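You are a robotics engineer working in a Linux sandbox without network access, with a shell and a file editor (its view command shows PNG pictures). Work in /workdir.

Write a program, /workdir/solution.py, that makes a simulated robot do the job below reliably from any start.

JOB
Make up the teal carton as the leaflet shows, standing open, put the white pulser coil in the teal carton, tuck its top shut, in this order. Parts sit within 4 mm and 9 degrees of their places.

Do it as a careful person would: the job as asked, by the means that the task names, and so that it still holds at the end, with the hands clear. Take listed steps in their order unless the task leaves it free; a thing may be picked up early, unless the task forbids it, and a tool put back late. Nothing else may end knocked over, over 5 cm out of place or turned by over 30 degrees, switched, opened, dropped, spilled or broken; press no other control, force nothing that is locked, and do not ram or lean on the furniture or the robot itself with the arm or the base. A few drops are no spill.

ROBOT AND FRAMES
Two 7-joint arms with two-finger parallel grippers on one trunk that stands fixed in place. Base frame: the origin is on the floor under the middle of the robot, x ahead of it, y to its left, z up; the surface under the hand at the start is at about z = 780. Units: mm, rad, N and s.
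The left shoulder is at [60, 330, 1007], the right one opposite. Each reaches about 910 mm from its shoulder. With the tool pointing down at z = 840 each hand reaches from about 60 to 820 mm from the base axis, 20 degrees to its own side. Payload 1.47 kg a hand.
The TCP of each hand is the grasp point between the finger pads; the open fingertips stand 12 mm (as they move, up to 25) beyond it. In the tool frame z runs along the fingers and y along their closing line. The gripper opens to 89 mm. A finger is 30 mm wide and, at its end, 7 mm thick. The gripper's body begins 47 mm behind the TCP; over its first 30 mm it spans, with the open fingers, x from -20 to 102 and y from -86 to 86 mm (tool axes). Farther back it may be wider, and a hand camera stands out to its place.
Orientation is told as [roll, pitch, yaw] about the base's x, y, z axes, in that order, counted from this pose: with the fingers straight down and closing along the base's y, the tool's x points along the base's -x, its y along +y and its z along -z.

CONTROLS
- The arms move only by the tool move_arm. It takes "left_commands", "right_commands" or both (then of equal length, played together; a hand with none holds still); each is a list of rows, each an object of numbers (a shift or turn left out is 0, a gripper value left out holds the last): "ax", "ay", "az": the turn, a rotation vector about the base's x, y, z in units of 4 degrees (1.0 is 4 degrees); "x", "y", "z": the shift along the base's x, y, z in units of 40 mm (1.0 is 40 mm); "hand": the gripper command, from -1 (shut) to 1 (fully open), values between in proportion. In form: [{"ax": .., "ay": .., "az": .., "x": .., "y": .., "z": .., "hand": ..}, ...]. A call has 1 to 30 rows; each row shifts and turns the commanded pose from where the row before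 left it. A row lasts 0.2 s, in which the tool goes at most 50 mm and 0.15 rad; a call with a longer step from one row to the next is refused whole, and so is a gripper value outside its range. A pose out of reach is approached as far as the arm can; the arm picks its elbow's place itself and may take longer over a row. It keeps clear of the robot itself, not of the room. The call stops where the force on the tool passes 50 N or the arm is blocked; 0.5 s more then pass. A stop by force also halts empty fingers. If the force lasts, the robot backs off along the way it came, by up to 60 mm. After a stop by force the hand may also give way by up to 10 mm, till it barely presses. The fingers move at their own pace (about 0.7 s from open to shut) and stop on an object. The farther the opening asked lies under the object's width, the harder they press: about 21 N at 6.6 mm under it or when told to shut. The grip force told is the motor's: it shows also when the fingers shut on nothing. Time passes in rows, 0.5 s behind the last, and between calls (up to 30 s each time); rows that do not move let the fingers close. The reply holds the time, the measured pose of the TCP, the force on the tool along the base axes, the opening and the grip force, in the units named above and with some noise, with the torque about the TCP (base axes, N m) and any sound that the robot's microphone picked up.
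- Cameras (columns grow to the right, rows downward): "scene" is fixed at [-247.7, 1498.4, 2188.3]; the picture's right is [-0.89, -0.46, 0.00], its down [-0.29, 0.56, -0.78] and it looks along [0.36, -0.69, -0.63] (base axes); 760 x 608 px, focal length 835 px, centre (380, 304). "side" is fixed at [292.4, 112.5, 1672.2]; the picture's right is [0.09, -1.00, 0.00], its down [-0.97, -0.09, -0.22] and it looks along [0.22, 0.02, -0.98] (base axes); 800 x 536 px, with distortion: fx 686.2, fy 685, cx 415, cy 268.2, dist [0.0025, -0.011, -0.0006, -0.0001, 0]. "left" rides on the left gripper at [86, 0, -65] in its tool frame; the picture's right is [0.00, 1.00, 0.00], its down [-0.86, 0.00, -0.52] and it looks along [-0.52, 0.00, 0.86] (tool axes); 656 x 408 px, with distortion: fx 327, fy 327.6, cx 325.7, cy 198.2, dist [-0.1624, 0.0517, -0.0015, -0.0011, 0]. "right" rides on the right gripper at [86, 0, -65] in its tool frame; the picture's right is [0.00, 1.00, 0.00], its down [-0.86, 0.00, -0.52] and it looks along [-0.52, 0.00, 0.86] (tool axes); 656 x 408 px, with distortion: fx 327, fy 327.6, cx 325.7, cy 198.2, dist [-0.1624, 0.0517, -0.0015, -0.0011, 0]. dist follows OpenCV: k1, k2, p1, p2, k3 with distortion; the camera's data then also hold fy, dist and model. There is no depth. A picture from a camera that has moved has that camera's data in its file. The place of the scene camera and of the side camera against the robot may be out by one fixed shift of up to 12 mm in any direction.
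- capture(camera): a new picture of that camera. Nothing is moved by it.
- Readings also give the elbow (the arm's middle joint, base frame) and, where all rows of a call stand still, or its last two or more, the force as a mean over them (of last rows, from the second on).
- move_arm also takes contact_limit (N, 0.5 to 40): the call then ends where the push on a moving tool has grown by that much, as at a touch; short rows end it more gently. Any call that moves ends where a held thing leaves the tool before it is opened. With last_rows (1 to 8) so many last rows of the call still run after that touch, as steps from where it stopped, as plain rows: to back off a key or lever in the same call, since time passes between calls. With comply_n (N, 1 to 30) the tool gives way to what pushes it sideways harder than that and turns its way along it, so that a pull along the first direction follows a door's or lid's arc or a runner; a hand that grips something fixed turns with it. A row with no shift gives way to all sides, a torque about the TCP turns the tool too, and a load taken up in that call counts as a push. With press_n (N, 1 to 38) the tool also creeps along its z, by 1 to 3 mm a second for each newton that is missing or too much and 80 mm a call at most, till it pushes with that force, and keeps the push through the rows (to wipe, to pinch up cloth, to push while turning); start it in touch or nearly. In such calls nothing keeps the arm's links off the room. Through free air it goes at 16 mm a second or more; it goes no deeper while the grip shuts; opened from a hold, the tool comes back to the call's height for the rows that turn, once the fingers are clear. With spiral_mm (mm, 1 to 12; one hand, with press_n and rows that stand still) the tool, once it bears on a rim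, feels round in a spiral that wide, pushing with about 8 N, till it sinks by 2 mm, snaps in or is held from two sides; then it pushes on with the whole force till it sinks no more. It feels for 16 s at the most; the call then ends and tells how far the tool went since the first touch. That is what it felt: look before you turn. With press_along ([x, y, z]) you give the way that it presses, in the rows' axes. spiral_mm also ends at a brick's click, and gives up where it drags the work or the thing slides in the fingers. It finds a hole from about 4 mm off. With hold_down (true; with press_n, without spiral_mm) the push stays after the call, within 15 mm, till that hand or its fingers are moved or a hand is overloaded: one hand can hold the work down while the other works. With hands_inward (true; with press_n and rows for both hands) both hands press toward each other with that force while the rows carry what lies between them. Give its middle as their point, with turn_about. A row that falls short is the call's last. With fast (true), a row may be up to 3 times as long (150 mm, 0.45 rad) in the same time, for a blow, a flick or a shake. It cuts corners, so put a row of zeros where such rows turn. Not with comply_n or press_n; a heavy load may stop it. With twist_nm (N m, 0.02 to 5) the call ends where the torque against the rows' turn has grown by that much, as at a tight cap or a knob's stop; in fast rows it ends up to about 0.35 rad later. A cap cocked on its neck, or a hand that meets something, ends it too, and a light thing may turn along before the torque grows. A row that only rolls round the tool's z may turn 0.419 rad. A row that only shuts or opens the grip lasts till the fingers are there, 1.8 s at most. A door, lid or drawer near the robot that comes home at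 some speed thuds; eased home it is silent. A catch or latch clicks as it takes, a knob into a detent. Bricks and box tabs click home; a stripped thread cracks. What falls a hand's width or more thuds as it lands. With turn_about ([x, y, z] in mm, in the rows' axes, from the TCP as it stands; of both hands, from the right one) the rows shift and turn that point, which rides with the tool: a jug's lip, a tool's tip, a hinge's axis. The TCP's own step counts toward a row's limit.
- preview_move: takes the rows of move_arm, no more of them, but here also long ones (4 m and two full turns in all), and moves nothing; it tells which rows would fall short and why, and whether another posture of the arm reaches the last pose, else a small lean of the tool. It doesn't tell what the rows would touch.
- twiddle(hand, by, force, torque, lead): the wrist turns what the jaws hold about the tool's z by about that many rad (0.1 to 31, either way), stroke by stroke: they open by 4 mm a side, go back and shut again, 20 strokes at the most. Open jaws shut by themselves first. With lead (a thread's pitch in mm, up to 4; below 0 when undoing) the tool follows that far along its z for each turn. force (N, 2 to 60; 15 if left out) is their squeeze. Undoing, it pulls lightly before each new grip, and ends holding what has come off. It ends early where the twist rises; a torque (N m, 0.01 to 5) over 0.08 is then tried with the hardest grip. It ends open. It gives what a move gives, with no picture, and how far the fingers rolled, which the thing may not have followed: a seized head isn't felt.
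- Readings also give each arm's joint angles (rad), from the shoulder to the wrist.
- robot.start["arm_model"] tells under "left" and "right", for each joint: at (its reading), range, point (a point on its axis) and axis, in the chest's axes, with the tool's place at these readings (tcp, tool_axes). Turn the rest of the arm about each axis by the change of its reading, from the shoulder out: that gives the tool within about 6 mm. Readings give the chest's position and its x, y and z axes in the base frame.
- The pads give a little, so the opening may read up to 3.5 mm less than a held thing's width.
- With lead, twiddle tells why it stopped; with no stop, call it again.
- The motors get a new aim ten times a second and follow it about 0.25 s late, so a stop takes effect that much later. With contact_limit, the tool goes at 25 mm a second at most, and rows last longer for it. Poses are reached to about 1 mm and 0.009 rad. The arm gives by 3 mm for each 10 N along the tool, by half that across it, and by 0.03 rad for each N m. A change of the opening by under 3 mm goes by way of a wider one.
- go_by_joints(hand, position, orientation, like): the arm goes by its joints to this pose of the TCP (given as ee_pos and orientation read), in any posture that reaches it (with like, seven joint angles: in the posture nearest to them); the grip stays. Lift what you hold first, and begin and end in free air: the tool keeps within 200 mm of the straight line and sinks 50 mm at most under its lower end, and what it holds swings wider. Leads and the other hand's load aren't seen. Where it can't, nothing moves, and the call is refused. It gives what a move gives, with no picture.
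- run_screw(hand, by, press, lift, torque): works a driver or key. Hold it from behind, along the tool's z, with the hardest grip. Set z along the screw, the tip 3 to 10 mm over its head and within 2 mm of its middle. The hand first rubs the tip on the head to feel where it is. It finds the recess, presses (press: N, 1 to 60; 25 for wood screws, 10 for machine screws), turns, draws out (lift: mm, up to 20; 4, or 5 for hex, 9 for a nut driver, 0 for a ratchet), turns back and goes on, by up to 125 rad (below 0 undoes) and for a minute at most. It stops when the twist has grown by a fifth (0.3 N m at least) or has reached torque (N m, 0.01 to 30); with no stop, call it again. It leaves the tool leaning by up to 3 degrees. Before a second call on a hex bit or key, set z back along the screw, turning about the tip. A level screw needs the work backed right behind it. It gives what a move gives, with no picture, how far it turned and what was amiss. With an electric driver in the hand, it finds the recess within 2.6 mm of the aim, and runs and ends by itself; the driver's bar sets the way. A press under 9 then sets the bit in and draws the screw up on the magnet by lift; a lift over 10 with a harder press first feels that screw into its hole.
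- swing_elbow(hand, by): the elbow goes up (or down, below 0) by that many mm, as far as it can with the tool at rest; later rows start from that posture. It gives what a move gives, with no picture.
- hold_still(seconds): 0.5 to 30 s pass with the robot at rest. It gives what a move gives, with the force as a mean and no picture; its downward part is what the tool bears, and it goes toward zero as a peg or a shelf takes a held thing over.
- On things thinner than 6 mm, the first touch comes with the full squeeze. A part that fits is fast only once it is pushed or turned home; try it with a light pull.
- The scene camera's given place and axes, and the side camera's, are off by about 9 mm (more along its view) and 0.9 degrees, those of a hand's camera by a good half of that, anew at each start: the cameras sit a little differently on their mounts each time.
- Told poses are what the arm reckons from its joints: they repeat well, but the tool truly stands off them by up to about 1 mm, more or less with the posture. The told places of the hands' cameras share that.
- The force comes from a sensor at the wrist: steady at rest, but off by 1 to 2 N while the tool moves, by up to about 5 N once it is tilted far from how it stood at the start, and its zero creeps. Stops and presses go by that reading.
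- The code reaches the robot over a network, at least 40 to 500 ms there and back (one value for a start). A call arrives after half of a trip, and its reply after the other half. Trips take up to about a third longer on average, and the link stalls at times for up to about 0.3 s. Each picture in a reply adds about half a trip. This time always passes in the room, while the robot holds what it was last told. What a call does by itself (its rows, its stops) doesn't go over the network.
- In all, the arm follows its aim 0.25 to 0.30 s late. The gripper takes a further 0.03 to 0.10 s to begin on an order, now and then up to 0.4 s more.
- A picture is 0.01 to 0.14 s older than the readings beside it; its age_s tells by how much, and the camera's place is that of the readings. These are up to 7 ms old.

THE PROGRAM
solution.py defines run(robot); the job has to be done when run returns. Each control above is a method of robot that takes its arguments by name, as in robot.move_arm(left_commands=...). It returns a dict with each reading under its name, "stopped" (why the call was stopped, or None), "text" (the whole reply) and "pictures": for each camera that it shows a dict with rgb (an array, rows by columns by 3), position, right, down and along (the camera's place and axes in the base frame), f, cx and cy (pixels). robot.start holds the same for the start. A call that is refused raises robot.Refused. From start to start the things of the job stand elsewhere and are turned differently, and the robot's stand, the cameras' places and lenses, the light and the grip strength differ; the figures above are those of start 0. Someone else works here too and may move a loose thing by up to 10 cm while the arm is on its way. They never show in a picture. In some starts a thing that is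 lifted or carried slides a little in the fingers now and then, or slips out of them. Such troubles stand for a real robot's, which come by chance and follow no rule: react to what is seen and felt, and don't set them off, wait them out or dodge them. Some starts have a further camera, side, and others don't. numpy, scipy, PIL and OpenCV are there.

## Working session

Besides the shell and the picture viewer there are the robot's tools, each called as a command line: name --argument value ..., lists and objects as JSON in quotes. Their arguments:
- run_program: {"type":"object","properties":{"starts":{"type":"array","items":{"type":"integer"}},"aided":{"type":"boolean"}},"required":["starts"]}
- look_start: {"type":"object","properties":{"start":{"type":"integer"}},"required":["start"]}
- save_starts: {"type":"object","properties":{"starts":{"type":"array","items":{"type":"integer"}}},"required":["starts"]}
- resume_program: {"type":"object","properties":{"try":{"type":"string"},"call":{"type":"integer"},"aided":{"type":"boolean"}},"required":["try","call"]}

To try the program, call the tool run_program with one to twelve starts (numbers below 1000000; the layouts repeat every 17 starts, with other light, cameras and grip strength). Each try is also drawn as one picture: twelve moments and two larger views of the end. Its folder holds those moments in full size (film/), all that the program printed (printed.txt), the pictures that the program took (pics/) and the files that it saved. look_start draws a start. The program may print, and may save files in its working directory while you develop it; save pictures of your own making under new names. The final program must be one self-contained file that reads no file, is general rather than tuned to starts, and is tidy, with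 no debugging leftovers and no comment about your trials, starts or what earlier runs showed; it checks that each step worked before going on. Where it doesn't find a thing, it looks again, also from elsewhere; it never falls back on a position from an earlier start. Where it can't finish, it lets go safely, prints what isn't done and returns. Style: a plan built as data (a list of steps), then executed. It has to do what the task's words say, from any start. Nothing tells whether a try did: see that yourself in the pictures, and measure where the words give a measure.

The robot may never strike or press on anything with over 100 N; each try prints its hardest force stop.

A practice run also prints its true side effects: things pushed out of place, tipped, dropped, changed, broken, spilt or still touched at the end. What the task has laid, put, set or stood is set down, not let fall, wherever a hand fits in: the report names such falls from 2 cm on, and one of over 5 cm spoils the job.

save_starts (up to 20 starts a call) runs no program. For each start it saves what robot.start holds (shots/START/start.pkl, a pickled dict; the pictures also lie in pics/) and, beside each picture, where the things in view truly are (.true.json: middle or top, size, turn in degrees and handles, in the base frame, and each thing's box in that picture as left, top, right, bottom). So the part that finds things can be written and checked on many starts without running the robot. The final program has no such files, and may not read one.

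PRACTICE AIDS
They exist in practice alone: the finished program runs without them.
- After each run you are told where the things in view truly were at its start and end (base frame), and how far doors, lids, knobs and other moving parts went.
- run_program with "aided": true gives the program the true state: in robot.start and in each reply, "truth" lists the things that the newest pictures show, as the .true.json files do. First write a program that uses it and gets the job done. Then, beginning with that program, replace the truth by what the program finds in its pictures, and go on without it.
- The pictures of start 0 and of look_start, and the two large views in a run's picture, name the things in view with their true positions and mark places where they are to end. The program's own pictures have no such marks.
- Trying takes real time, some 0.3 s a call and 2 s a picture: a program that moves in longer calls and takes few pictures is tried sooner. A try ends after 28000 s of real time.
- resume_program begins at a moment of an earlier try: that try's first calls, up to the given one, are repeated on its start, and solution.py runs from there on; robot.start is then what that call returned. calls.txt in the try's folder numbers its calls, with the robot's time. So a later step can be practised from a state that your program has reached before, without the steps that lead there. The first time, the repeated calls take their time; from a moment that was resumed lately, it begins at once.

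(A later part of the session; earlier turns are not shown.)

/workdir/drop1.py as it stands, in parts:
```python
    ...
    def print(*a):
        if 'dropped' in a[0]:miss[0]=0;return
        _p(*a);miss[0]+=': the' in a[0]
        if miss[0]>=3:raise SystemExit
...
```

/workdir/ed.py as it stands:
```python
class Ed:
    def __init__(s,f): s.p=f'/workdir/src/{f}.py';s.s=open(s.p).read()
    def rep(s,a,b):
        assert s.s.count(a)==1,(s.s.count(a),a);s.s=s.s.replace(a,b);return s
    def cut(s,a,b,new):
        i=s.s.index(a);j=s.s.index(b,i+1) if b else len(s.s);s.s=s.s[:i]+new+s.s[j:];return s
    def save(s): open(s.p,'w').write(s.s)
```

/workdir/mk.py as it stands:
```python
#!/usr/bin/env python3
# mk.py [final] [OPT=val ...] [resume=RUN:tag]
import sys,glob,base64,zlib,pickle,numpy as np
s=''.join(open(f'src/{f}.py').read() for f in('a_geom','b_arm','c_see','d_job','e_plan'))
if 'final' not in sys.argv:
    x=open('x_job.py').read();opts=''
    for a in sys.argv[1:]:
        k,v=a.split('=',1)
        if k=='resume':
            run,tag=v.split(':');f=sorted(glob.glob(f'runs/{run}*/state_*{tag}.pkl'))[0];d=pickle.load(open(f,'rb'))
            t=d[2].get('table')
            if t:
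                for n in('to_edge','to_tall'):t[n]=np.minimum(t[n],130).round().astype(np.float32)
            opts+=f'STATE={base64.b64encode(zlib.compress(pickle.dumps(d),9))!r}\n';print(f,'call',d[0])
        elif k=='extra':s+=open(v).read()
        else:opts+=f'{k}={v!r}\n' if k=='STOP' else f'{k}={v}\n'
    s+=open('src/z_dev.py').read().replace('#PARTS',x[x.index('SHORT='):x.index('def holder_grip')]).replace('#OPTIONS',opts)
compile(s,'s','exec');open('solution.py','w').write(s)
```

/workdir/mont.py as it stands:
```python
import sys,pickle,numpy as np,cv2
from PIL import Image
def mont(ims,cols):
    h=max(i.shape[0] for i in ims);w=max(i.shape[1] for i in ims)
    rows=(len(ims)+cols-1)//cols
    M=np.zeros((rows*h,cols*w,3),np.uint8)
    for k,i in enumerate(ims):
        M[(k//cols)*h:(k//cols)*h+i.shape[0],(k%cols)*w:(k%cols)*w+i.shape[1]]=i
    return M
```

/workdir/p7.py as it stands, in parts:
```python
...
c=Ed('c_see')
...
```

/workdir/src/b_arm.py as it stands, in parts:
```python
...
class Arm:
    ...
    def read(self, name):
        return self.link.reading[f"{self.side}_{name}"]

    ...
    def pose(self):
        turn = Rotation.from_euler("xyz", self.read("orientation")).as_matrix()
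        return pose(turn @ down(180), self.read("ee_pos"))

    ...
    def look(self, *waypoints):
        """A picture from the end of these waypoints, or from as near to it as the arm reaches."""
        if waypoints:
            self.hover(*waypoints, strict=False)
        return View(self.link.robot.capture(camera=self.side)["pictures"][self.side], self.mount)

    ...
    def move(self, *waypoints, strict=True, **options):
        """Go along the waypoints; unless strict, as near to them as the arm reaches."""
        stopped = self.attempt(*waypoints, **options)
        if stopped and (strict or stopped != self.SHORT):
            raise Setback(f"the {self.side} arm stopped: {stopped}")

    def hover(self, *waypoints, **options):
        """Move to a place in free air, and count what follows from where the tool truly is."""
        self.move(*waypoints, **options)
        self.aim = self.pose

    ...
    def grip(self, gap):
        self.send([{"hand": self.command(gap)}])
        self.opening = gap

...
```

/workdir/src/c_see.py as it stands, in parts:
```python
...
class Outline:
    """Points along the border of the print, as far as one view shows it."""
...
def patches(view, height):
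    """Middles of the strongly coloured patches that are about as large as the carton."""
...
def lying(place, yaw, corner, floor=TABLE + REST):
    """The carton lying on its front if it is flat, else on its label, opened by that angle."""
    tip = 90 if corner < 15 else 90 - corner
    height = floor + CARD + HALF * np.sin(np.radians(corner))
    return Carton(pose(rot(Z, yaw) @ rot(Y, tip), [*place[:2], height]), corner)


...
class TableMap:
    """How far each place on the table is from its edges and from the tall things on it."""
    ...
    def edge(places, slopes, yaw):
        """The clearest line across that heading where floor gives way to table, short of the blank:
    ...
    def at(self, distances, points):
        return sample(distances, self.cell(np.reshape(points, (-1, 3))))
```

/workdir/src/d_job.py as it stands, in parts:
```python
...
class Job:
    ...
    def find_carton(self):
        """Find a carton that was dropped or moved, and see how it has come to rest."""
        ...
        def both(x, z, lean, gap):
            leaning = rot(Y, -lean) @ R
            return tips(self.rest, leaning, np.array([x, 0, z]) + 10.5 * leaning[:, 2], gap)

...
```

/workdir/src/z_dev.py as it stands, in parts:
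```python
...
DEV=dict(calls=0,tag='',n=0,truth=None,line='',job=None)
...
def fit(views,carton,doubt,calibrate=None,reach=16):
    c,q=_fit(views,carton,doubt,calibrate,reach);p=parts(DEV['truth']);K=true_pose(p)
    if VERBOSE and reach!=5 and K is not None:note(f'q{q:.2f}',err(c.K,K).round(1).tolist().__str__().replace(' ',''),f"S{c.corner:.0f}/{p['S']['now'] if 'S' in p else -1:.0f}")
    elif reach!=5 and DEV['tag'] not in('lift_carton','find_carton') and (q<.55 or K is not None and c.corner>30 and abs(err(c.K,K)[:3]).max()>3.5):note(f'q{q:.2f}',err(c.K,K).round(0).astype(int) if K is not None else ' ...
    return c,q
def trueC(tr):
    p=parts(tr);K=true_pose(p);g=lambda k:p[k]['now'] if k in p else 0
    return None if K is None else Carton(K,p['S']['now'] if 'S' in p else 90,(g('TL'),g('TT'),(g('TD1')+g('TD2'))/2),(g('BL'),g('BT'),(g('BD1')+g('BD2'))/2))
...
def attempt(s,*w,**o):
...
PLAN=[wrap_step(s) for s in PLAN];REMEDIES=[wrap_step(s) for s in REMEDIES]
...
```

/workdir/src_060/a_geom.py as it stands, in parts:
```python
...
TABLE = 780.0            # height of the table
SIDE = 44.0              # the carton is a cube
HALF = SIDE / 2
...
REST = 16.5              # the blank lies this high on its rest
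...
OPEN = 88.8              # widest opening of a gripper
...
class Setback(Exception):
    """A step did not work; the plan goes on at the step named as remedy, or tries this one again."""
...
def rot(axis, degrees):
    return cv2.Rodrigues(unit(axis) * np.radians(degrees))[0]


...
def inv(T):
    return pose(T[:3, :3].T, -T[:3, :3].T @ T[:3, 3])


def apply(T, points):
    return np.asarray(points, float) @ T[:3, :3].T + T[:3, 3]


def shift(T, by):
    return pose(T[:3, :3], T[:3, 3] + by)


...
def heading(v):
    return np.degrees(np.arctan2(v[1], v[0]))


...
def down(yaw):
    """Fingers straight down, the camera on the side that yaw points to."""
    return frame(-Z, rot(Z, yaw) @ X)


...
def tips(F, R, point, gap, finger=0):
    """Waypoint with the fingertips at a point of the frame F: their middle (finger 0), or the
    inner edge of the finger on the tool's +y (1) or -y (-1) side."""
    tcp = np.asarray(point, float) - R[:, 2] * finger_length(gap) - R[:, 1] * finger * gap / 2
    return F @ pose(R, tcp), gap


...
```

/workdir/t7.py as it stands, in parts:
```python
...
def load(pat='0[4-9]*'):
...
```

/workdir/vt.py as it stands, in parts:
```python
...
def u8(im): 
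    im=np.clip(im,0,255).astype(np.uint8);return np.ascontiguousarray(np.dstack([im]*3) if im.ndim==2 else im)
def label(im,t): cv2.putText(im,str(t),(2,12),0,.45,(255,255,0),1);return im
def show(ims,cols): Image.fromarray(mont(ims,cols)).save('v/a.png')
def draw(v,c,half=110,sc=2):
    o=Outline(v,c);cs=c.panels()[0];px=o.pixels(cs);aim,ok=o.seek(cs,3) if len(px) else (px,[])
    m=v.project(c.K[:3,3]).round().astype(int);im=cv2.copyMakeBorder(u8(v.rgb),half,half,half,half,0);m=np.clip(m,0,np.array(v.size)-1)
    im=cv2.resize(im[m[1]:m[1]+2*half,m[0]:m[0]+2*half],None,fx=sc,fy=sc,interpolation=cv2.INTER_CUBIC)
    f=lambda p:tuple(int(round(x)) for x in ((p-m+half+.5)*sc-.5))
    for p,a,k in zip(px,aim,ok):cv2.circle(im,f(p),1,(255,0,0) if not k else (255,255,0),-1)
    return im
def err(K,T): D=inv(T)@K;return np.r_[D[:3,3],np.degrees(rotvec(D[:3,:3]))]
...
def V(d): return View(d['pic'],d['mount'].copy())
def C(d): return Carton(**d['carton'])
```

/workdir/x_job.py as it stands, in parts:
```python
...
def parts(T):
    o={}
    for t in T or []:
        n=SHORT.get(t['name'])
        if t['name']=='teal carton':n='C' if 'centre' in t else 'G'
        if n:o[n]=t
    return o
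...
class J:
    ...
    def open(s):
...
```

```bash
cd /workdir && cat > probe2.py <<'E'


def hook():
    global execute
    def execute(job,*a):
        arm=job.left
        def st(t):
            arm.look();T=trueC(DEV['truth'])
            sl=rot(Y,T.corner)@Z;P=apply(T.K,[HALF*(sl+Z),-HALF*(sl+Z)]);Q=apply(inv(arm.pose),P);A=inv(arm.pose)@T.K
            print(t,'S',T.corner,'gap',arm.gap,arm.read('grip_force'),arm.force,'edges',Q[0],Q[1],'axis',A[:3,1]*57.3,arm.pose[2,3])
        arm.grip(37);st('grip')
        for k in range(5):
            arm.attempt(shift(arm.aim,2*Z));st(k)
E
./mk.py extra=probe2.py
```

```text
(no output)
```

resume_program --try "068_start14" --call 33 --aided true

```text
start 14: the program ran to its end; ended at 70 s after 12 calls; force stops 0; side effects: teal carton is still touched; teal carton  side is still touched; teal carton  back is still touched; teal carton  side b is still touched; picture: runs/070_start14/film.png
truly, at the start (base frame, mm): white pulser coil middle [573.0, -77.0, 790.0], turned 130.0 degrees; teal carton top [600.0, 33.0, 819.0], turned -166.0 degrees; top tuck middle [536.0, 113.0, 802.0], turned to 0.0 degrees (shut 90.0, open 0.0); top lid middle [542.0, 86.0, 802.0], turned to 0.0 degrees (shut 90.0, open 0.0); top far-side dust flap middle [587.0, 84.0, 800.0], turned to 0.0 degrees (shut 90.0, open 0.0); carton panel middle [553.0, 43.0, 802.0], turned to 6.0 degrees (shut 0.0, open 90.0); side panel middle [553.0, 43.0, 799.0], turned to 6.0 degrees (shut 0.0, open 90.0); back box flap middle [565.0, -344.0, 915.0], turned to -18.0 degrees (shut 90.0, open -18.0); carton panel middle [596.0, 53.0, 800.0], turned to 6.0 degrees (shut 0.0, open 90.0); bottom label-side dust flap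 middle [559.0, 11.0, 799.0], turned to -0.0 degrees (shut 90.0, open 0.0); blank rest middle [577.0, 48.0, 789.0], turned -76.0 degrees; left box flap middle [456.0, -430.0, 912.0], turned to -18.0 degrees (shut 90.0, open -18.0); bottom far-side dust flap middle [604.0, 22.0, 799.0], turned to 0.0 degrees (shut 90.0, open 0.0); sealed carton middle [495.0, -383.0, 850.0], turned 0.0 degrees; bottom lid middle [606.0, 10.0, 796.0], turned to -0.0 degrees (shut 90.0, open 0.0); bottom tuck middle [613.0, -17.0, 796.0], turned to -0.0 degrees (shut 90.0, open 0.0)
truly, at the end (base frame, mm): teal carton middle [600.0, 52.0, 804.0], turned -168.0 degrees; white pulser coil middle [573.0, -77.0, 790.0], turned 130.0 degrees; teal carton top [597.0, 31.0, 825.0], turned -168.0 degrees; carton panel middle [601.0, 52.0, 823.0], turned to 47.4 degrees (shut 0.0, open 90.0); carton panel middle [561.0, 44.0, 824.0], turned to 47.4 degrees (shut 0.0, open 90.0); side panel middle [561.0, 44.0, 806.0], turned to 47.4 degrees (shut 0.0, open 90.0); blank rest middle [578.0, 48.0, 789.0], turned -76.0 degrees; top far-side dust flap middle [593.0, 84.0, 823.0], turned to 0.0 degrees (shut 90.0, open 0.0); bottom far-side dust flap middle [609.0, 21.0, 822.0], turned to 0.0 degrees (shut 90.0, open 0.0); bottom label-side dust flap middle [567.0, 12.0, 806.0], turned to -0.0 degrees (shut 90.0, open 0.0); top lid middle [552.0, 87.0, 824.0], turned to 0.4 degrees (shut 90.0, open 0.0); bottom lid middle [610.0, 9.0, 804.0], turned to -0.1 degrees (shut 90.0, open 0.0); top tuck middle [546.0, 114.0, 824.0], turned to 0.1 degrees (shut 90.0, open 0.0); bottom tuck middle [616.0, -18.0, 804.0], turned to -0.0 degrees (shut 90.0, open 0.0); carton leaflet middle [744.0, -58.0,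 913.0], turned -92.0 degrees; left box flap middle [456.0, -430.0, 912.0], turned to -18.0 degrees (shut 90.0, open -18.0)
truly, parts that move: top tuck turns from 90 (shut) to 0 (open) degrees: 0 at the start, 0 to 0.1 on the way, 0.1 at the end; top lid turns from 90 (shut) to 0 (open) degrees: 0 at the start, 0 to 0.4 on the way, 0.4 at the end; top far-side dust flap turns from 90 (shut) to 0 (open) degrees: 0 at the start, 0 to 0 on the way, 0 at the end; carton panel turns from 0 (shut) to 90 (open) degrees: 6 at the start, 6 to 6 on the way, 6 at the end; side panel turns from 0 (shut) to 90 (open) degrees: 6 at the start, 6 to 47.4 on the way, 47.4 at the end; back box flap turns from 90 (shut) to -18 (open) degrees: -18 at the start, -18 to -18 on the way, -18 at the end; carton panel turns from 0 (shut) to 90 (open) degrees: 6 at the start, 6 to 6 on the way, 6 at the end; bottom label-side dust flap turns from 90 (shut) to 0 (open) degrees: -0 at the start, -0 to -0 on the way, -0 at the end
grip S 90 gap 88.7 19.6 [-0.6  0.5  1.4] edges [-1.5 32.6  1.6] [ -2.4 -29.1   9.9] axis [54.3  1.7 18.2] 800.3
0 S 90 gap 88.4 19.8 [-1.4  0.9  1.9] edges [-1.3 32.7  1.1] [ -1.7 -29.    9.1] axis [55.5  1.5 14.3] 802.1
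1 S 90 gap 87.7 18.2 [-1.3  0.8  4.3] edges [-1.6 32.3  1.6] [ -1.3 -29.5   8.8] axis [56.5  1.4  9.6] 806.1
2 S 90 gap 86.4 15.7 [-0.7  0.7  5.7] edges [-1.5 32.2  1.6] [ -0.7 -29.7   7.4] axis [56.8  1.4  7.1] 809.2
3 S 36.0 gap 84.7 16.4 [-1.3  1.3  8.1] edges [-1.6 41.5  2.4] [  0.7 -42.2   2.8] axis [57.3  1.5 -0.2] 812.6
4 S 46.9 gap 81.9 18.4 [-2.1  1.6 10.8] edges [-1.6 40.2  2.4] [ -0.  -40.5   3. ] axis [57.3  1.1 -0.1] 816.5
calls 12 t 70
```

```bash
cd /workdir && cat > probe2.py <<'E'


def hook():
    global execute
    def execute(job,*a):
        arm=job.left
        def st(t):
            arm.look();T=trueC(DEV['truth'])
            sl=rot(Y,T.corner)@Z;P=apply(T.K,[HALF*(sl+Z),-HALF*(sl+Z)]);Q=apply(inv(arm.pose),P);A=inv(arm.pose)@T.K
            print(t,'S',T.corner,'gap',arm.gap,arm.read('grip_force'),arm.force,'edges',Q[0],Q[1],'axis',A[:3,1]*57.3,arm.pose[2,3])
        arm.grip(37);print(arm.gap)
        print(arm.attempt(shift(arm.aim,3*Z),shift(arm.aim,7*Z),shift(arm.aim,36*Z+8*arm.aim[:3,1]),shift(arm.aim,45*Z+18*arm.aim[:3,1]),step=45));st(1)
E
./mk.py extra=probe2.py
```

```text
(no output)
```

resume_program --try "068_start14" --call 33 --aided true

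```text
start 14: the program ran to its end; ended at 65 s after 3 calls; force stops 0; side effects: teal carton is still touched; teal carton  back is still touched; picture: runs/071_start14/film.png
truly, at the start (base frame, mm): white pulser coil middle [573.0, -77.0, 790.0], turned 130.0 degrees; teal carton top [600.0, 33.0, 819.0], turned -166.0 degrees; top tuck middle [536.0, 113.0, 802.0], turned to 0.0 degrees (shut 90.0, open 0.0); top lid middle [542.0, 86.0, 802.0], turned to 0.0 degrees (shut 90.0, open 0.0); top far-side dust flap middle [587.0, 84.0, 800.0], turned to 0.0 degrees (shut 90.0, open 0.0); carton panel middle [553.0, 43.0, 802.0], turned to 6.0 degrees (shut 0.0, open 90.0); side panel middle [553.0, 43.0, 799.0], turned to 6.0 degrees (shut 0.0, open 90.0); back box flap middle [565.0, -344.0, 915.0], turned to -18.0 degrees (shut 90.0, open -18.0); carton panel middle [596.0, 53.0, 800.0], turned to 6.0 degrees (shut 0.0, open 90.0); bottom label-side dust flap middle [559.0, 11.0, 799.0], turned to -0.0 degrees (shut 90.0, open 0.0); blank rest middle [577.0, 48.0, 789.0], turned -76.0 degrees; left box flap middle [456.0, -430.0, 912.0], turned to -18.0 degrees (shut 90.0, open -18.0); bottom far-side dust flap middle [604.0, 22.0, 799.0], turned to 0.0 degrees (shut 90.0, open 0.0); sealed carton middle [495.0, -383.0, 850.0], turned 0.0 degrees; bottom lid middle [606.0, 10.0, 796.0], turned to -0.0 degrees (shut 90.0, open 0.0); bottom tuck middle [613.0, -17.0, 796.0], turned to -0.0 degrees (shut 90.0, open 0.0)
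truly, at the end (base frame, mm): teal carton middle [606.0, 55.0, 816.0], turned -167.0 degrees; white pulser coil middle [573.0, -77.0, 790.0], turned 130.0 degrees; carton panel middle [605.0, 55.0, 857.0], turned to 131.4 degrees (shut 0.0, open 90.0); carton panel middle [587.0, 51.0, 857.0], turned to 131.4 degrees (shut 0.0, open 90.0); side panel middle [587.0, 51.0, 816.0], turned to 131.4 degrees (shut 0.0, open 90.0); bottom far-side dust flap middle [613.0, 24.0, 856.0], turned to 0.0 degrees (shut 90.0, open 0.0); top far-side dust flap middle [597.0, 87.0, 858.0], turned to 0.0 degrees (shut 90.0, open 0.0); bottom label-side dust flap middle [594.0, 20.0, 817.0], turned to -0.0 degrees (shut 90.0, open 0.0); top label-side dust flap middle [580.0, 83.0, 815.0], turned to -0.0 degrees (shut 90.0, open 0.0); top lid middle [577.0, 94.0, 857.0], turned to 0.1 degrees (shut 90.0, open 0.0); bottom lid middle [616.0, 12.0, 816.0], turned to -0.5 degrees (shut 90.0, open 0.0); blank rest middle [577.0, 48.0, 789.0], turned -76.0 degrees; top tuck middle [570.0, 121.0, 857.0], turned to 0.0 degrees (shut 90.0, open 0.0); bottom tuck middle [623.0, -15.0, 816.0], turned to -0.0 degrees (shut 90.0, open 0.0); carton leaflet middle [744.0, -58.0, 913.0], turned -92.0 degrees; left box flap middle [456.0, -430.0, 912.0], turned to -18.0 degrees (shut 90.0, open -18.0)
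truly, parts that move: top tuck turns from 90 (shut) to 0 (open) degrees: 0 at the start, 0 to 0 on the way, 0 at the end; top lid turns from 90 (shut) to 0 (open) degrees: 0 at the start, 0 to 0.1 on the way, 0.1 at the end; top far-side dust flap turns from 90 (shut) to 0 (open) degrees: 0 at the start, 0 to 0 on the way, 0 at the end; carton panel turns from 0 (shut) to 90 (open) degrees: 6 at the start, 6 to 6 on the way, 6 at the end; side panel turns from 0 (shut) to 90 (open) degrees: 6 at the start, 6 to 131.4 on the way, 131.4 at the end; back box flap turns from 90 (shut) to -18 (open) degrees: -18 at the start, -18 to -18 on the way, -18 at the end; carton panel turns from 0 (shut) to 90 (open) degrees: 6 at the start, 6 to 6 on the way, 6 at the end; bottom label-side dust flap turns from 90 (shut) to 0 (open) degrees: -0 at the start, -0 to -0 on the way, -0 at the end
88.7
None
1 S 131.4 gap 37.1 0.1 [-0.7  0.1 -0.6] edges [-1.1 19.   7. ] [ -1.1 -17.2   8.9] axis [57.3  0.1  0. ] 844.3
calls 3 t 64
```

```bash
cd /workdir && sed -i 's/shift(arm.aim,3\*Z),shift(arm.aim,7\*Z),//' probe2.py && ./mk.py extra=probe2.py
```

```text
(no output)
```

resume_program --try "068_start14" --call 33 --aided true

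```text
start 14: the program ran to its end; ended at 66 s after 4 calls; force stops 0; side effects: teal carton is still touched; teal carton  back is still touched; picture: runs/072_start14/film.png
truly, at the start (base frame, mm): white pulser coil middle [573.0, -77.0, 790.0], turned 130.0 degrees; teal carton top [600.0, 33.0, 819.0], turned -166.0 degrees; top tuck middle [536.0, 113.0, 802.0], turned to 0.0 degrees (shut 90.0, open 0.0); top lid middle [542.0, 86.0, 802.0], turned to 0.0 degrees (shut 90.0, open 0.0); top far-side dust flap middle [587.0, 84.0, 800.0], turned to 0.0 degrees (shut 90.0, open 0.0); carton panel middle [553.0, 43.0, 802.0], turned to 6.0 degrees (shut 0.0, open 90.0); side panel middle [553.0, 43.0, 799.0], turned to 6.0 degrees (shut 0.0, open 90.0); back box flap middle [565.0, -344.0, 915.0], turned to -18.0 degrees (shut 90.0, open -18.0); carton panel middle [596.0, 53.0, 800.0], turned to 6.0 degrees (shut 0.0, open 90.0); bottom label-side dust flap middle [559.0, 11.0, 799.0], turned to -0.0 degrees (shut 90.0, open 0.0); blank rest middle [577.0, 48.0, 789.0], turned -76.0 degrees; left box flap middle [456.0, -430.0, 912.0], turned to -18.0 degrees (shut 90.0, open -18.0); bottom far-side dust flap middle [604.0, 22.0, 799.0], turned to 0.0 degrees (shut 90.0, open 0.0); sealed carton middle [495.0, -383.0, 850.0], turned 0.0 degrees; bottom lid middle [606.0, 10.0, 796.0], turned to -0.0 degrees (shut 90.0, open 0.0); bottom tuck middle [613.0, -17.0, 796.0], turned to -0.0 degrees (shut 90.0, open 0.0)
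truly, at the end (base frame, mm): teal carton middle [605.0, 55.0, 816.0], turned -167.0 degrees; white pulser coil middle [573.0, -77.0, 790.0], turned 130.0 degrees; carton panel middle [605.0, 55.0, 857.0], turned to 132.2 degrees (shut 0.0, open 90.0); carton panel middle [587.0, 51.0, 857.0], turned to 132.2 degrees (shut 0.0, open 90.0); side panel middle [587.0, 51.0, 816.0], turned to 132.2 degrees (shut 0.0, open 90.0); bottom far-side dust flap middle [613.0, 24.0, 856.0], turned to 0.0 degrees (shut 90.0, open 0.0); top far-side dust flap middle [597.0, 86.0, 858.0], turned to 0.0 degrees (shut 90.0, open 0.0); bottom label-side dust flap middle [594.0, 19.0, 817.0], turned to -0.0 degrees (shut 90.0, open 0.0); top label-side dust flap middle [580.0, 82.0, 815.0], turned to -0.0 degrees (shut 90.0, open 0.0); top lid middle [577.0, 94.0, 857.0], turned to -0.0 degrees (shut 90.0, open 0.0); bottom lid middle [615.0, 12.0, 816.0], turned to -0.9 degrees (shut 90.0, open 0.0); blank rest middle [577.0, 48.0, 789.0], turned -76.0 degrees; top tuck middle [570.0, 121.0, 857.0], turned to 0.0 degrees (shut 90.0, open 0.0); bottom tuck middle [622.0, -15.0, 816.0], turned to -0.0 degrees (shut 90.0, open 0.0); carton leaflet middle [744.0, -58.0, 913.0], turned -92.0 degrees; left box flap middle [456.0, -430.0, 912.0], turned to -18.0 degrees (shut 90.0, open -18.0)
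truly, parts that move: top tuck turns from 90 (shut) to 0 (open) degrees: 0 at the start, 0 to 0 on the way, 0 at the end; top lid turns from 90 (shut) to 0 (open) degrees: 0 at the start, 0 to 0.1 on the way, -0 at the end; top far-side dust flap turns from 90 (shut) to 0 (open) degrees: 0 at the start, 0 to 0 on the way, 0 at the end; carton panel turns from 0 (shut) to 90 (open) degrees: 6 at the start, 6 to 6 on the way, 6 at the end; side panel turns from 0 (shut) to 90 (open) degrees: 6 at the start, 6 to 132.2 on the way, 132.2 at the end; back box flap turns from 90 (shut) to -18 (open) degrees: -18 at the start, -18 to -18 on the way, -18 at the end; carton panel turns from 0 (shut) to 90 (open) degrees: 6 at the start, 6 to 6 on the way, 6 at the end; bottom label-side dust flap turns from 90 (shut) to 0 (open) degrees: -0 at the start, -0 to -0 on the way, -0 at the end
88.7
None
1 S 132.2 gap 36.7 0.0 [-0.6  0.9 -0.3] edges [-0.2 18.   7. ] [  0.  -17.6   8.6] axis [57.3  0.5  0.2] 844.3
calls 4 t 65
```

```bash
cd /workdir
python3 - <<'E'
from ed import Ed
Ed('d_job').rep('''        arm.attempt(shift(arm.aim, (39 - thick / 2) * D[:3, 2] + 8 * D[:3, 0]), both(24, 58, 2, 37), step=45)
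''','''        rises = [shift(arm.aim, D[:3, :3] @ by) for by in ((0, 0, 3), (0, 0, 7), (8, 0, 39 - thick / 2))]
        arm.attempt(*rises, both(24, 58, 2, 37), step=45)
''').rep('''            raise Setback("the flat carton has slid off its rest")
''','''            raise Setback("the flat carton has slid off its rest")
        astray = apply(inv(self.rest), blank.K[:3, 3])[0]
        if blank.corner < 15 and astray > 4:
            return self.draw_back(astray)
''').rep('''        deep = 13 if blank.corner < 12 else np.clip(thick - 5, 4, 11)   # a blank that has slid is reached over the rest's rib
''','''        deep = 13 if blank.corner < 15 else np.clip(thick - 5, 4, 11)   # half open, it is reached over the rest's rib
''').rep('''"find the blank" if blank.corner < 12 else''','''"find the blank" if blank.corner < 15 else''').rep('''    def lift_carton(self):
''','''    def draw_back(self, astray):
        """Draw a flat blank that has slid along its rest back by its far edge."""
        def far_finger(out, z):
            return tips(self.rest, rot(Y, 10) @ down(90), (SIDE + out, 0, REST + z), OPEN, 1)

        arm = self.left
        arm.hover(far_finger(astray - 10, 80))
        arm.move(far_finger(astray + 5, 20), far_finger(astray + 5, -6), far_finger(1.5, -6), step=5, contact_limit=3)
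        arm.hover(far_finger(3, 5), far_finger(3, 80))
        self.carton = lying(self.rest[:3, 3], heading(self.rest[:3, 0]), 6)
        return "measure the blank"

    def lift_carton(self):
''').save()
Ed('c_see').rep("else (25, 62, 90, 118):","else (6, 28, 62, 90, 118):").save()
E
cat > probe2.py <<'E'


def hook():
    def after(job):
        arm=job.left;arm.aim=arm.pose;arm.opening=37
        arm.hover((shift(arm.aim,45*Z),76))
        job.carton = lying(apply(job.rest, (14, 0, 0)), heading(job.rest[:3, 0]), 90)
    f=Job.open_blank;first=[1]
    def open_blank(job):
        if first:first.pop();return after(job)
        return f(job)
    i=[s.name for s in PLAN].index('open the blank');PLAN[i]=PLAN[i]._replace(action=open_blank)
E
./mk.py resume=068_start14:open_blank extra=probe2.py VERBOSE=1 STOP=square
```

```text
runs/068_start14/state_0028_open_blank.pkl call 28
```

resume_program --try "068_start14" --call 40 --aided true

```text
start 14: the program ran to its end; ended at 180 s after 69 calls; force stops 0; side effects: none; picture: runs/073_start14/film.png
truly, at the start (base frame, mm): white pulser coil middle [573.0, -77.0, 790.0], turned 130.0 degrees; teal carton top [600.0, 33.0, 819.0], turned -166.0 degrees; top tuck middle [536.0, 113.0, 802.0], turned to 0.0 degrees (shut 90.0, open 0.0); top lid middle [542.0, 86.0, 802.0], turned to 0.0 degrees (shut 90.0, open 0.0); top far-side dust flap middle [587.0, 84.0, 800.0], turned to 0.0 degrees (shut 90.0, open 0.0); carton panel middle [553.0, 43.0, 802.0], turned to 6.0 degrees (shut 0.0, open 90.0); side panel middle [553.0, 43.0, 799.0], turned to 6.0 degrees (shut 0.0, open 90.0); back box flap middle [565.0, -344.0, 915.0], turned to -18.0 degrees (shut 90.0, open -18.0); carton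 panel middle [596.0, 53.0, 800.0], turned to 6.0 degrees (shut 0.0, open 90.0); bottom label-side dust flap middle [559.0, 11.0, 799.0], turned to -0.0 degrees (shut 90.0, open 0.0); blank rest middle [577.0, 48.0, 789.0], turned -76.0 degrees; left box flap middle [456.0, -430.0, 912.0], turned to -18.0 degrees (shut 90.0, open -18.0); bottom far-side dust flap middle [604.0, 22.0, 799.0], turned to 0.0 degrees (shut 90.0, open 0.0); sealed carton middle [495.0, -383.0, 850.0], turned 0.0 degrees; bottom lid middle [606.0, 10.0, 796.0], turned to -0.0 degrees (shut 90.0, open 0.0); bottom tuck middle [613.0, -17.0, 796.0], turned to -0.0 degrees (shut 90.0, open 0.0)
truly, at the end (base frame, mm): teal carton middle [611.0, 59.0, 803.0], turned 7.0 degrees; white pulser coil middle [573.0, -77.0, 790.0], turned 130.0 degrees; teal carton top [636.0, 42.0, 800.0], turned 7.0 degrees; left box flap middle [456.0, -430.0, 912.0], turned to -18.0 degrees (shut 90.0, open -18.0); back box flap middle [565.0, -344.0, 915.0], turned to -18.0 degrees (shut 90.0, open -18.0); sealed carton middle [495.0, -383.0, 850.0], turned 0.0 degrees; sealed carton middle [495.0, -430.0, 850.0], turned 0.0 degrees; sealed carton middle [542.0, -383.0, 850.0], turned 0.0 degrees; sealed carton middle [542.0, -430.0, 850.0], turned 0.0 degrees; sealed carton middle [495.0, -476.0, 850.0], turned 0.0 degrees; sealed carton middle [588.0, -383.0, 850.0], turned 0.0 degrees; front box flap middle [565.0, -516.0, 915.0], turned to -18.0 degrees (shut 90.0, open -18.0); sealed carton middle [542.0, -476.0, 850.0], turned 0.0 degrees; sealed carton middle [588.0, -430.0, 850.0], turned 0.0 degrees; sealed carton middle [635.0, -383.0, 850.0], turned 0.0 degrees; full outer box middle [565.0,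 -430.0, 830.0], turned 0.0 degrees
truly, parts that move: top tuck turns from 90 (shut) to 0 (open) degrees: 0 at the start, 0 to 0 on the way, 0 at the end; top lid turns from 90 (shut) to 0 (open) degrees: 0 at the start, 0 to 2.8 on the way, 2.8 at the end; top far-side dust flap turns from 90 (shut) to 0 (open) degrees: 0 at the start, 0 to 0.1 on the way, 0.1 at the end; carton panel turns from 0 (shut) to 90 (open) degrees: 6 at the start, 6 to 6 on the way, 6 at the end; side panel turns from 0 (shut) to 90 (open) degrees: 6 at the start, 6 to 94 on the way, 83.4 at the end; back box flap turns from 90 (shut) to -18 (open) degrees: -18 at the start, -18 to -18 on the way, -18 at the end; carton panel turns from 0 (shut) to 90 (open) degrees: 6 at the start, 6 to 6 on the way, 6 at the end; bottom label-side dust flap turns from 90 (shut) to 0 (open) degrees: -0 at the start, -0 to -0 on the way, -0 at the end
29 lift_carton: q0.55 [2.1,0.5,-0.8,0.6,-173.1,1.8] S86/93 q0.52 [3.1,0.9,-1.3,-0.3,-171.7,2.7] S83/93 q0.41 [19.1,2.8,-16.3,1.8,-115.4,5.3] S36/93 q0.42 [21.3,1.6,-20.7,1.4,-98.3,3.4] S17/93 q0.56 [2.1,0.9,-1.6,-0.1,-173.8,2.4] S86/93 refit 0.56 k2 S93 tilt-5 [2,1,-2,0,-174,2]
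lift the carton: the left hand has missed its grip
find the carton: the carton is not in sight
find the carton: the carton is not in sight
find the carton: the carton is not in sight
find the carton: the carton is not in sight
Not done: lift the carton, square the carton, crease the bottom tuck, fold the bottom dust flaps, tuck the bottom shut, turn the carton over, crease the top tuck, lay the top lid back, widen the opening, stand the carton, pick up the coil, put the coil in, steady the carton, fold the top dust flaps, tuck the top shut, let go
calls 97 t 180
```

```bash
cd /workdir && ls runs/073_start14/ | tr '\n' ' ' && cat > t30.py <<'E'
# replay find_carton's candidate filter on saved views
from vt import *
run=sys.argv[1]
sf=sorted(glob.glob(f'runs/{run}*/state_*find_carton.pkl'))[0];st=pickle.load(open(sf,'rb'))[2]
t=TableMap.__new__(TableMap);vars(t).update(st['table']);ims=[]
for f in sorted(glob.glob(f'runs/{run}*/d_*_find_carton.pkl'))[:int(sys.argv[2])]:
    d=pickle.load(open(f,'rb'));v=V(d);T=trueC(d['truth'])
    print(os.path.basename(f)[2:6],'true',T and T.K[:3,3],[(p[:2].round().tolist(),round(float(t.at(t.to_edge,p)[0])),round(float(t.at(t.to_tall,p)[0]))) for p in patches(v,TABLE+HALF)])
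    ims.append(label(cv2.resize(u8(v.rgb),None,fx=.55,fy=.55,interpolation=cv2.INTER_AREA),os.path.basename(f)[2:6]))
ims.append(cv2.resize(u8(np.dstack([np.minimum(t.to_edge,60)*4,np.minimum(t.to_tall,60)*4,0*t.to_edge])),ims[0].shape[1::-1]))
show(ims,3)
E
python3 t30.py 073 8
```

```text
calls.txt d_0031_lift_carton.pkl d_0033_lift_carton.pkl d_0042_find_carton.pkl d_0044_find_carton.pkl d_0046_find_carton.pkl d_0048_find_carton.pkl d_0050_find_carton.pkl d_0057_find_carton.pkl d_0059_find_carton.pkl d_0061_find_carton.pkl d_0063_find_carton.pkl d_0065_find_carton.pkl d_0072_find_carton.pkl d_0074_find_carton.pkl d_0076_find_carton.pkl d_0078_find_carton.pkl d_0080_find_carton.pkl d_0087_find_carton.pkl d_0089_find_carton.pkl d_0091_find_carton.pkl d_0093_find_carton.pkl d_0095_find_carton.pkl film film.png log.pkl pics printed.txt solution.py state_0028_open_blank.pkl state_0029_lift_carton.pkl state_0037_find_carton.pkl state_0053_find_carton.pkl state_0068_find_carton.pkl state_0083_find_carton.pkl 0042 true [633.7  62.  803. ] [([667.0, -190.0], 0, 5), ([641.0, 61.0], 0, 53)]
0044 true [633.7  62.1 803. ] []
0046 true [633.7  62.  803. ] [([641.0, 55.0], 0, 57)]
0048 true [633.6  62.1 803.1] [([649.0, 78.0], 0, 37)]
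0050 true [633.7  62.  803. ] [([773.0, 8.0], 0, 0), ([647.0, 64.0], 0, 46)]
0057 true [633.7  62.  803. ] [([667.0, -189.0], 0, 5), ([641.0, 61.0], 0, 53)]
0059 true [633.7  62.1 803. ] []
0061 true [633.7  62.  803. ] [([642.0, 55.0], 0, 55)]
```

View /workdir/v/a.png

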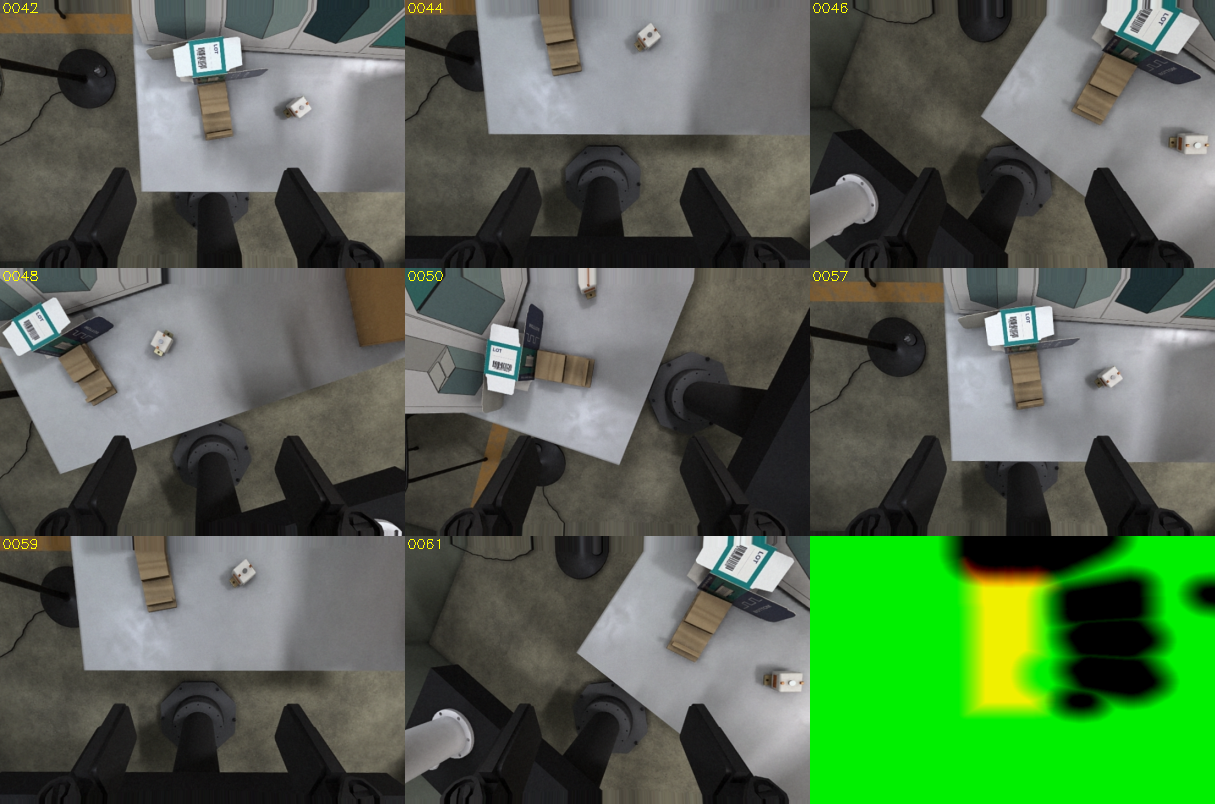

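```bash
cd /workdir && cat runs/065_start23/printed.txt | cut -c1-220; python3 t30.py 065_start23 5
```

```text
1 survey: spot [485. -28.] 23 mount [-0.8  1.   6. ] coil err [0.7 0.3]
65 creaseb: saw -25/44 true -26/48
79 tuckb: lid-25(-27) 91(92) 92(92) 102(102) lid91(90) 90/102/89/91
145 pick_coil: coil err [ 0.6 -0.1]
153 put_coil: q0.06 [ 1  1 -1  0  1  0] <stopped in row 10 (right hand): the force on the tool change>
put the coil in: the carton does not stand where it was put
find the carton: the carton is not in sight
find the carton: the carton is not in sight
find the carton: the carton is not in sight
find the carton: the carton is not in sight
Not done: put the coil in, steady the carton, fold the top dust flaps, tuck the top shut, let go
calls 224 t 432
0169 true [485.3 -27.3 803.5] []
0171 true [485.3 -27.3 803.5] []
0173 true [485.3 -27.3 803.5] []
0175 true [485.4 -27.4 803.5] []
0177 true [485.3 -27.3 803.5] [([756.0, -4.0], 0, 0), ([754.0, 84.0], 0, 0)]
```

View /workdir/v/a.png

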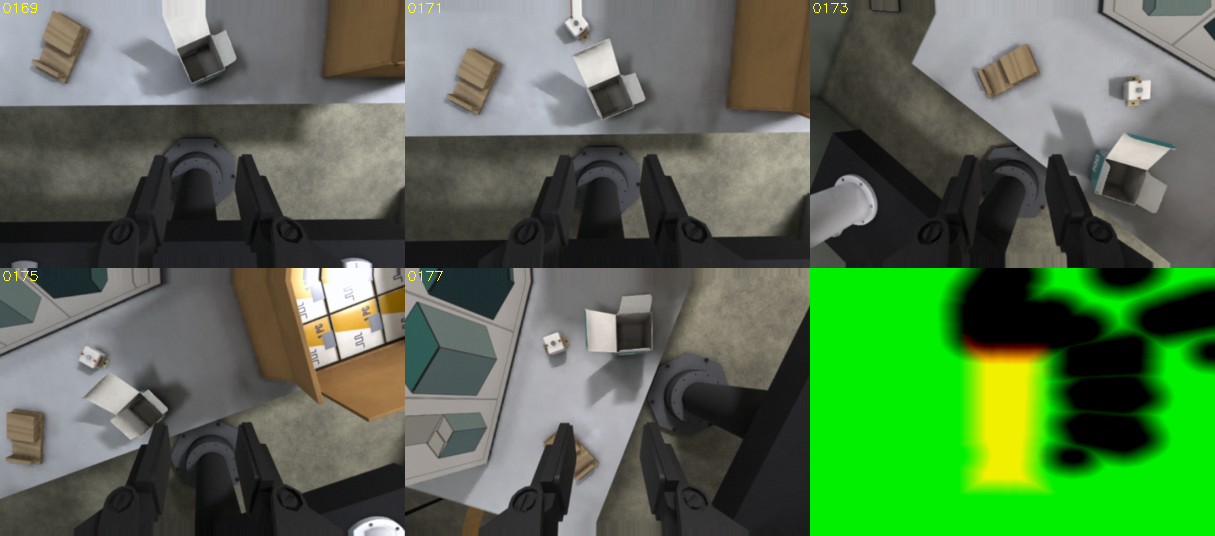

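```bash
cd /workdir && cat > t31.py <<'E'
from vt import *
ims=[]
for r in sorted(glob.glob('runs/06[05]_start*')+glob.glob('runs/054_start*')):
    fs=sorted(glob.glob(r+'/d_*_put_coil.pkl'))
    if not fs:continue
    d=pickle.load(open(fs[0],'rb'));v=V(d);c=C(d);T=trueC(d['truth'])
    f,q=fit([v],c,(2,.3,2,.2,2,.2),reach=10)
    o=Outline(v,f)
    print(r[5:],round(q,2),len(o.panel),np.bincount(o.panel),err(f.K,T.K),np.array(T.top),np.array(c.top))
    ims.append(label(draw(v,f,130,1.2),r[5:]+' %.2f'%q))
show(ims[-8:],4)
E
python3 t31.py
```

```text
054_start0 0.88 145 [ 0  0  0 33 35 33 35  0  0  0  0  0  0  0  0  9] [ 1.  -0.4 -0.5 -0.2  0.1  0.1] [-83.9  69.1   0. ] [-60.   65.7   0. ]
054_start10 0.79 145 [ 0  0  0 33 35 32 34  0  0  0  0  0  0  0  0 11] [ 0.7 -0.2  0.  -0.1  0.   0. ] [-84.1  70.5   0. ] [-60.   68.3   0. ]
054_start12 0.89 142 [ 0  0  0 33 34 32 34  0  0  0  0  0  0  0  0  9] [ 0.7 -0.  -0.4 -0.   0.   0.1] [-63.2  80.7   0. ] [-60.   78.2   0. ]
054_start2 0.89 141 [ 0  0  0 33 33 33 34  0  0  0  0  0  0  0  0  8] [-0.7 -1.1 -1.7  0.1 -1.1  0.1] [-79.1  64.5   0. ] [-60.   61.3   0. ]
060_start0 0.58 152 [ 0  0  0 32 34 33 33  0  0  0  0  0  0  0  0 20] [ 0.6 -1.2  0.1 -0.6 -1.   0.1] [-83.5  59.5 -17.9] [-72.   56.8 -25. ]
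060_start2 0.54 157 [ 0  0  0 33 35 33 35  0  0  0  0  0  0  0  0 21] [-0.4 -1.2 -1.6  0.  -1.3  0. ] [-59.2  68.3 -20.2] [-72.   63.9 -25. ]
065_start18 0.49 156 [ 0  0  0 32 35 33 35  0  0  0  0  0  0  0  0 21] [ 0.7  1.3 -0.9 -0.1  1.5 -0.1] [-78.8  54.3 -18.9] [-72.   50.7 -25. ]
065_start20 0.79 152 [ 0  0  0 33 34 33 34  0  0  0  0  0  0  0  0 18] [ 0.9  0.7 -1.   0.2  1.  -0. ] [-56.3  56.7  34.9] [-72.   54.4 -25. ]
065_start21 0.52 147 [ 0  0  0 20 35 33 35  0  0  0  0  0  0  0  0 24] [-0.1 -1.1  0.1 -0.  -1.5 -0. ] [-63.7  83.3 -13.9] [-72.   80.1 -25. ]
065_start22 0.48 153 [ 0  0  0 32 34 33 35  0  0  0  0  0  0  0  0 19] [-0.4  0.2 -0.2  0.1 -1.1  0. ] [-63.2  61.3 -19.1] [-72.   58.8 -25. ]
065_start23 0.06 98 [ 0  0  0  0 24 22 23  0  0  0  0  0  0  0  0 29] [ 1.3  0.9 -0.8 -0.3  0.8  0. ] [-54.9  69.4 -21. ] [-72.   66.6 -25. ]
065_start24 0.65 152 [ 0  0  0 32 34 33 34  0  0  0  0  0  0  0  0 19] [-0.3 -0.6 -1.7 -0.2  0.8 -0.1] [-63.3  62.1 -17.3] [-72.   59.6 -25. ]
065_start25 0.4 154 [ 0  0  0 32 34 32 34  0  0  0  0  0  0  0  0 22] [ 0.4  0.8  0.5 -0.2  1.   0. ] [-56.9  68.8 -18.4] [-72.   65.3 -25. ]
065_start26 0.63 151 [ 0  0  0 32 35 33 33  0  0  0  0  0  0  0  0 18] [ 0.8 -0.4 -0.   0.   1.6 -0. ] [-60.4  55.  -18.6] [-72.   52.4 -25. ]
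```

View /workdir/v/a.png

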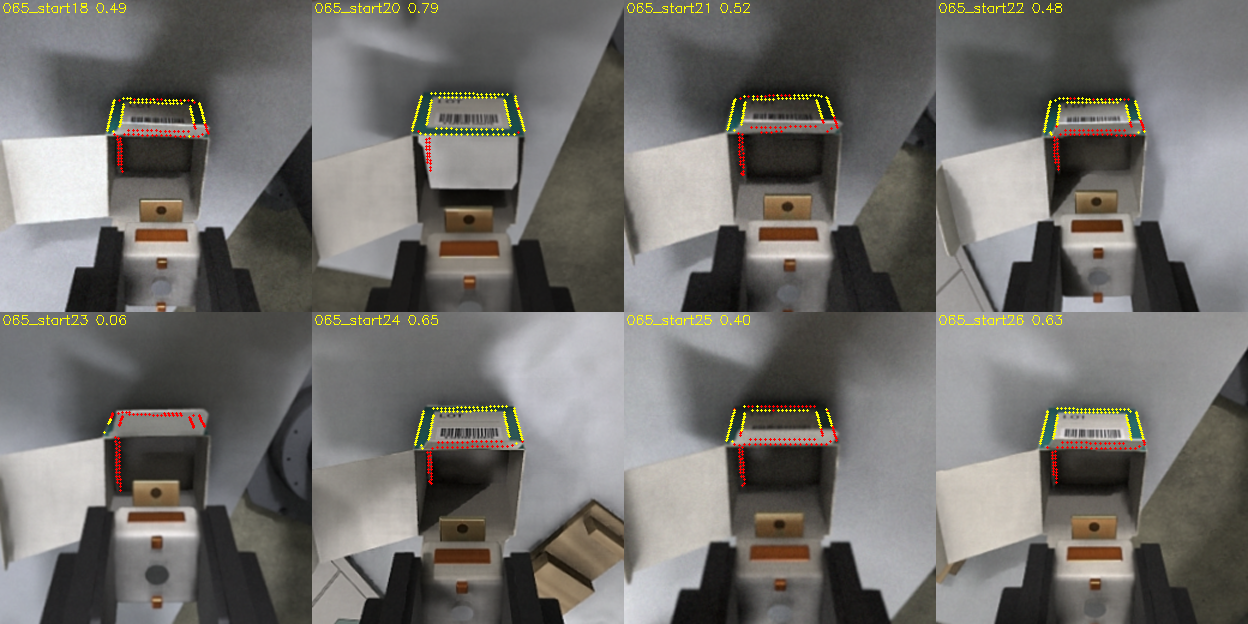

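```bash
cd /workdir && cat runs/065_start20/printed.txt | cut -c1-200; cat > t32.py <<'E'
from vt import *
for r in sys.argv[1:]:
    last=None;out=[]
    for f in sorted(glob.glob(f'runs/{r}*/d_*.pkl')):
        d=pickle.load(open(f,'rb'));p=parts(d['truth'] or [])
        a=tuple(round(p[k]['now']) if k in p else None for k in('TD1','TD2'))
        if last is None:last=[0,0]
        if any(x is not None and abs(x-l)>4 for x,l in zip(a,last)):
            last=[l if x is None else x for x,l in zip(a,last)];out.append(f"{os.path.basename(f)[2:-4]}:{last}")
    print(r,' '.join(out))
E
python3 t32.py 065_start20 065_start18 065_start21 065_start22 065_start23 065_start24 065_start25 065_start26
```

```text
1 survey: spot [479. 152.] 14 mount [-0.2 -5.6  9.1] coil err [1.  0.3]
41 lift_carton: refit 0.26 k3 S73 tilt-0 [-2,2,15,0,-88,1]
lift the carton: the carton does not lie where it was
47 find_carton: short [590.  99. 984.] 39 [ -3. -34.  -7.] [ 0.4  1.1  0.4  0.4 -0.   1.8  0.9] short [516. 121. 968.] 159 [ 65. -53.   7.] [ 0.5  1.1  0.4  0.3 -0.1  1.9  0.7] locate 0.72 k3 S73 tilt
61 lift_carton: refit 0.79 k3 S73 tilt-0 [1,-1,-1,0,1,0]
square the carton: the carton is not square in the hand
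square the carton: the carton is not square in the hand
square the carton: the carton is not square in the hand
158 tuckb: lid-33(-33) 88(89) 92(94) 107(107) lid90(90) 90/104/89/100
223 pick_coil: coil err [ 1.1 -0.4]
231 put_coil: <stopped in row 11 (right hand): the force on the tool change> in K [-1.  23.5  7.5] -1.0 50 seen [-0.4  2.4] -56/57/4/100
239 steady: q0.53 [ 0  1 -1  0  0  0]
249 push_flaps: short [476. 158. 854.] -74 [-0.  6.  9.] [0.  0.7 0.9 1.8 0.1 0.6 1.9]
fold the top dust flaps: the right arm stopped: it fell short
257 push_flaps: short [476. 164. 933.] -73 [ 1. -5. -9.] [0.  0.6 0.9 1.7 0.1 0.7 1.9] short [476. 158. 854.] -74 [-1.  5.  9.] [ 0.   0.8  0.9  1.8 -0.   0.6  2. ]
fold the top dust flaps: the right arm stopped: it fell short
265 push_flaps: short [476. 164. 933.] -74 [ 0. -6. -9.] [-0.   0.7  0.9  1.7  0.   0.7  2. ] short [483. 135. 852.] -74 [ 3. -3.  6.] [ 0.4  0.7  0.6  1.4 -0.4  1.1  2.4]
fold the top dust flaps: the right arm stopped: it fell short
269 push_flaps: short [486. 132. 928.] -74 [-4.  3. -6.] [ 0.4  0.7  0.6  1.4 -0.4  1.2  2.3] short [476. 158. 854.] -74 [-0.  5.  9.] [-0.   0.8  0.9  1.8 -0.1  0.6  2. ]
fold the top dust flaps: the right arm stopped: it fell short
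Not done: fold the top dust flaps, tuck the top shut, let go
calls 289 t 481
065_start20 0083_square:[7, 8] 0220_stand:[6, 64] 0239_put_coil:[4, 100] 0286_push_flaps:[-20, 100]
065_start18 0145_stand:[0, -38] 0184_tuckt:[51, 88]
065_start21 0083_square:[7, 12] 0184_stand:[6, -34] 0245_tuckt:[56, 100] 0254_tuckt:[85, 100]
065_start22 0151_stand:[0, -38] 0190_tuckt:[53, 100] 0199_tuckt:[85, 100]
065_start23 0142_stand:[0, -42]
065_start24 0143_stand:[0, -35] 0182_tuckt:[56, 100] 0191_tuckt:[86, 100]
065_start25 0143_stand:[0, -37] 0182_tuckt:[50, 87] 0212_tuckt:[83, 87] 0224_tuckt:[89, 100]
065_start26 0143_stand:[0, -37] 0182_tuckt:[55, 98] 0191_tuckt:[84, 98] 0207_tuckt:[89, 98]
```

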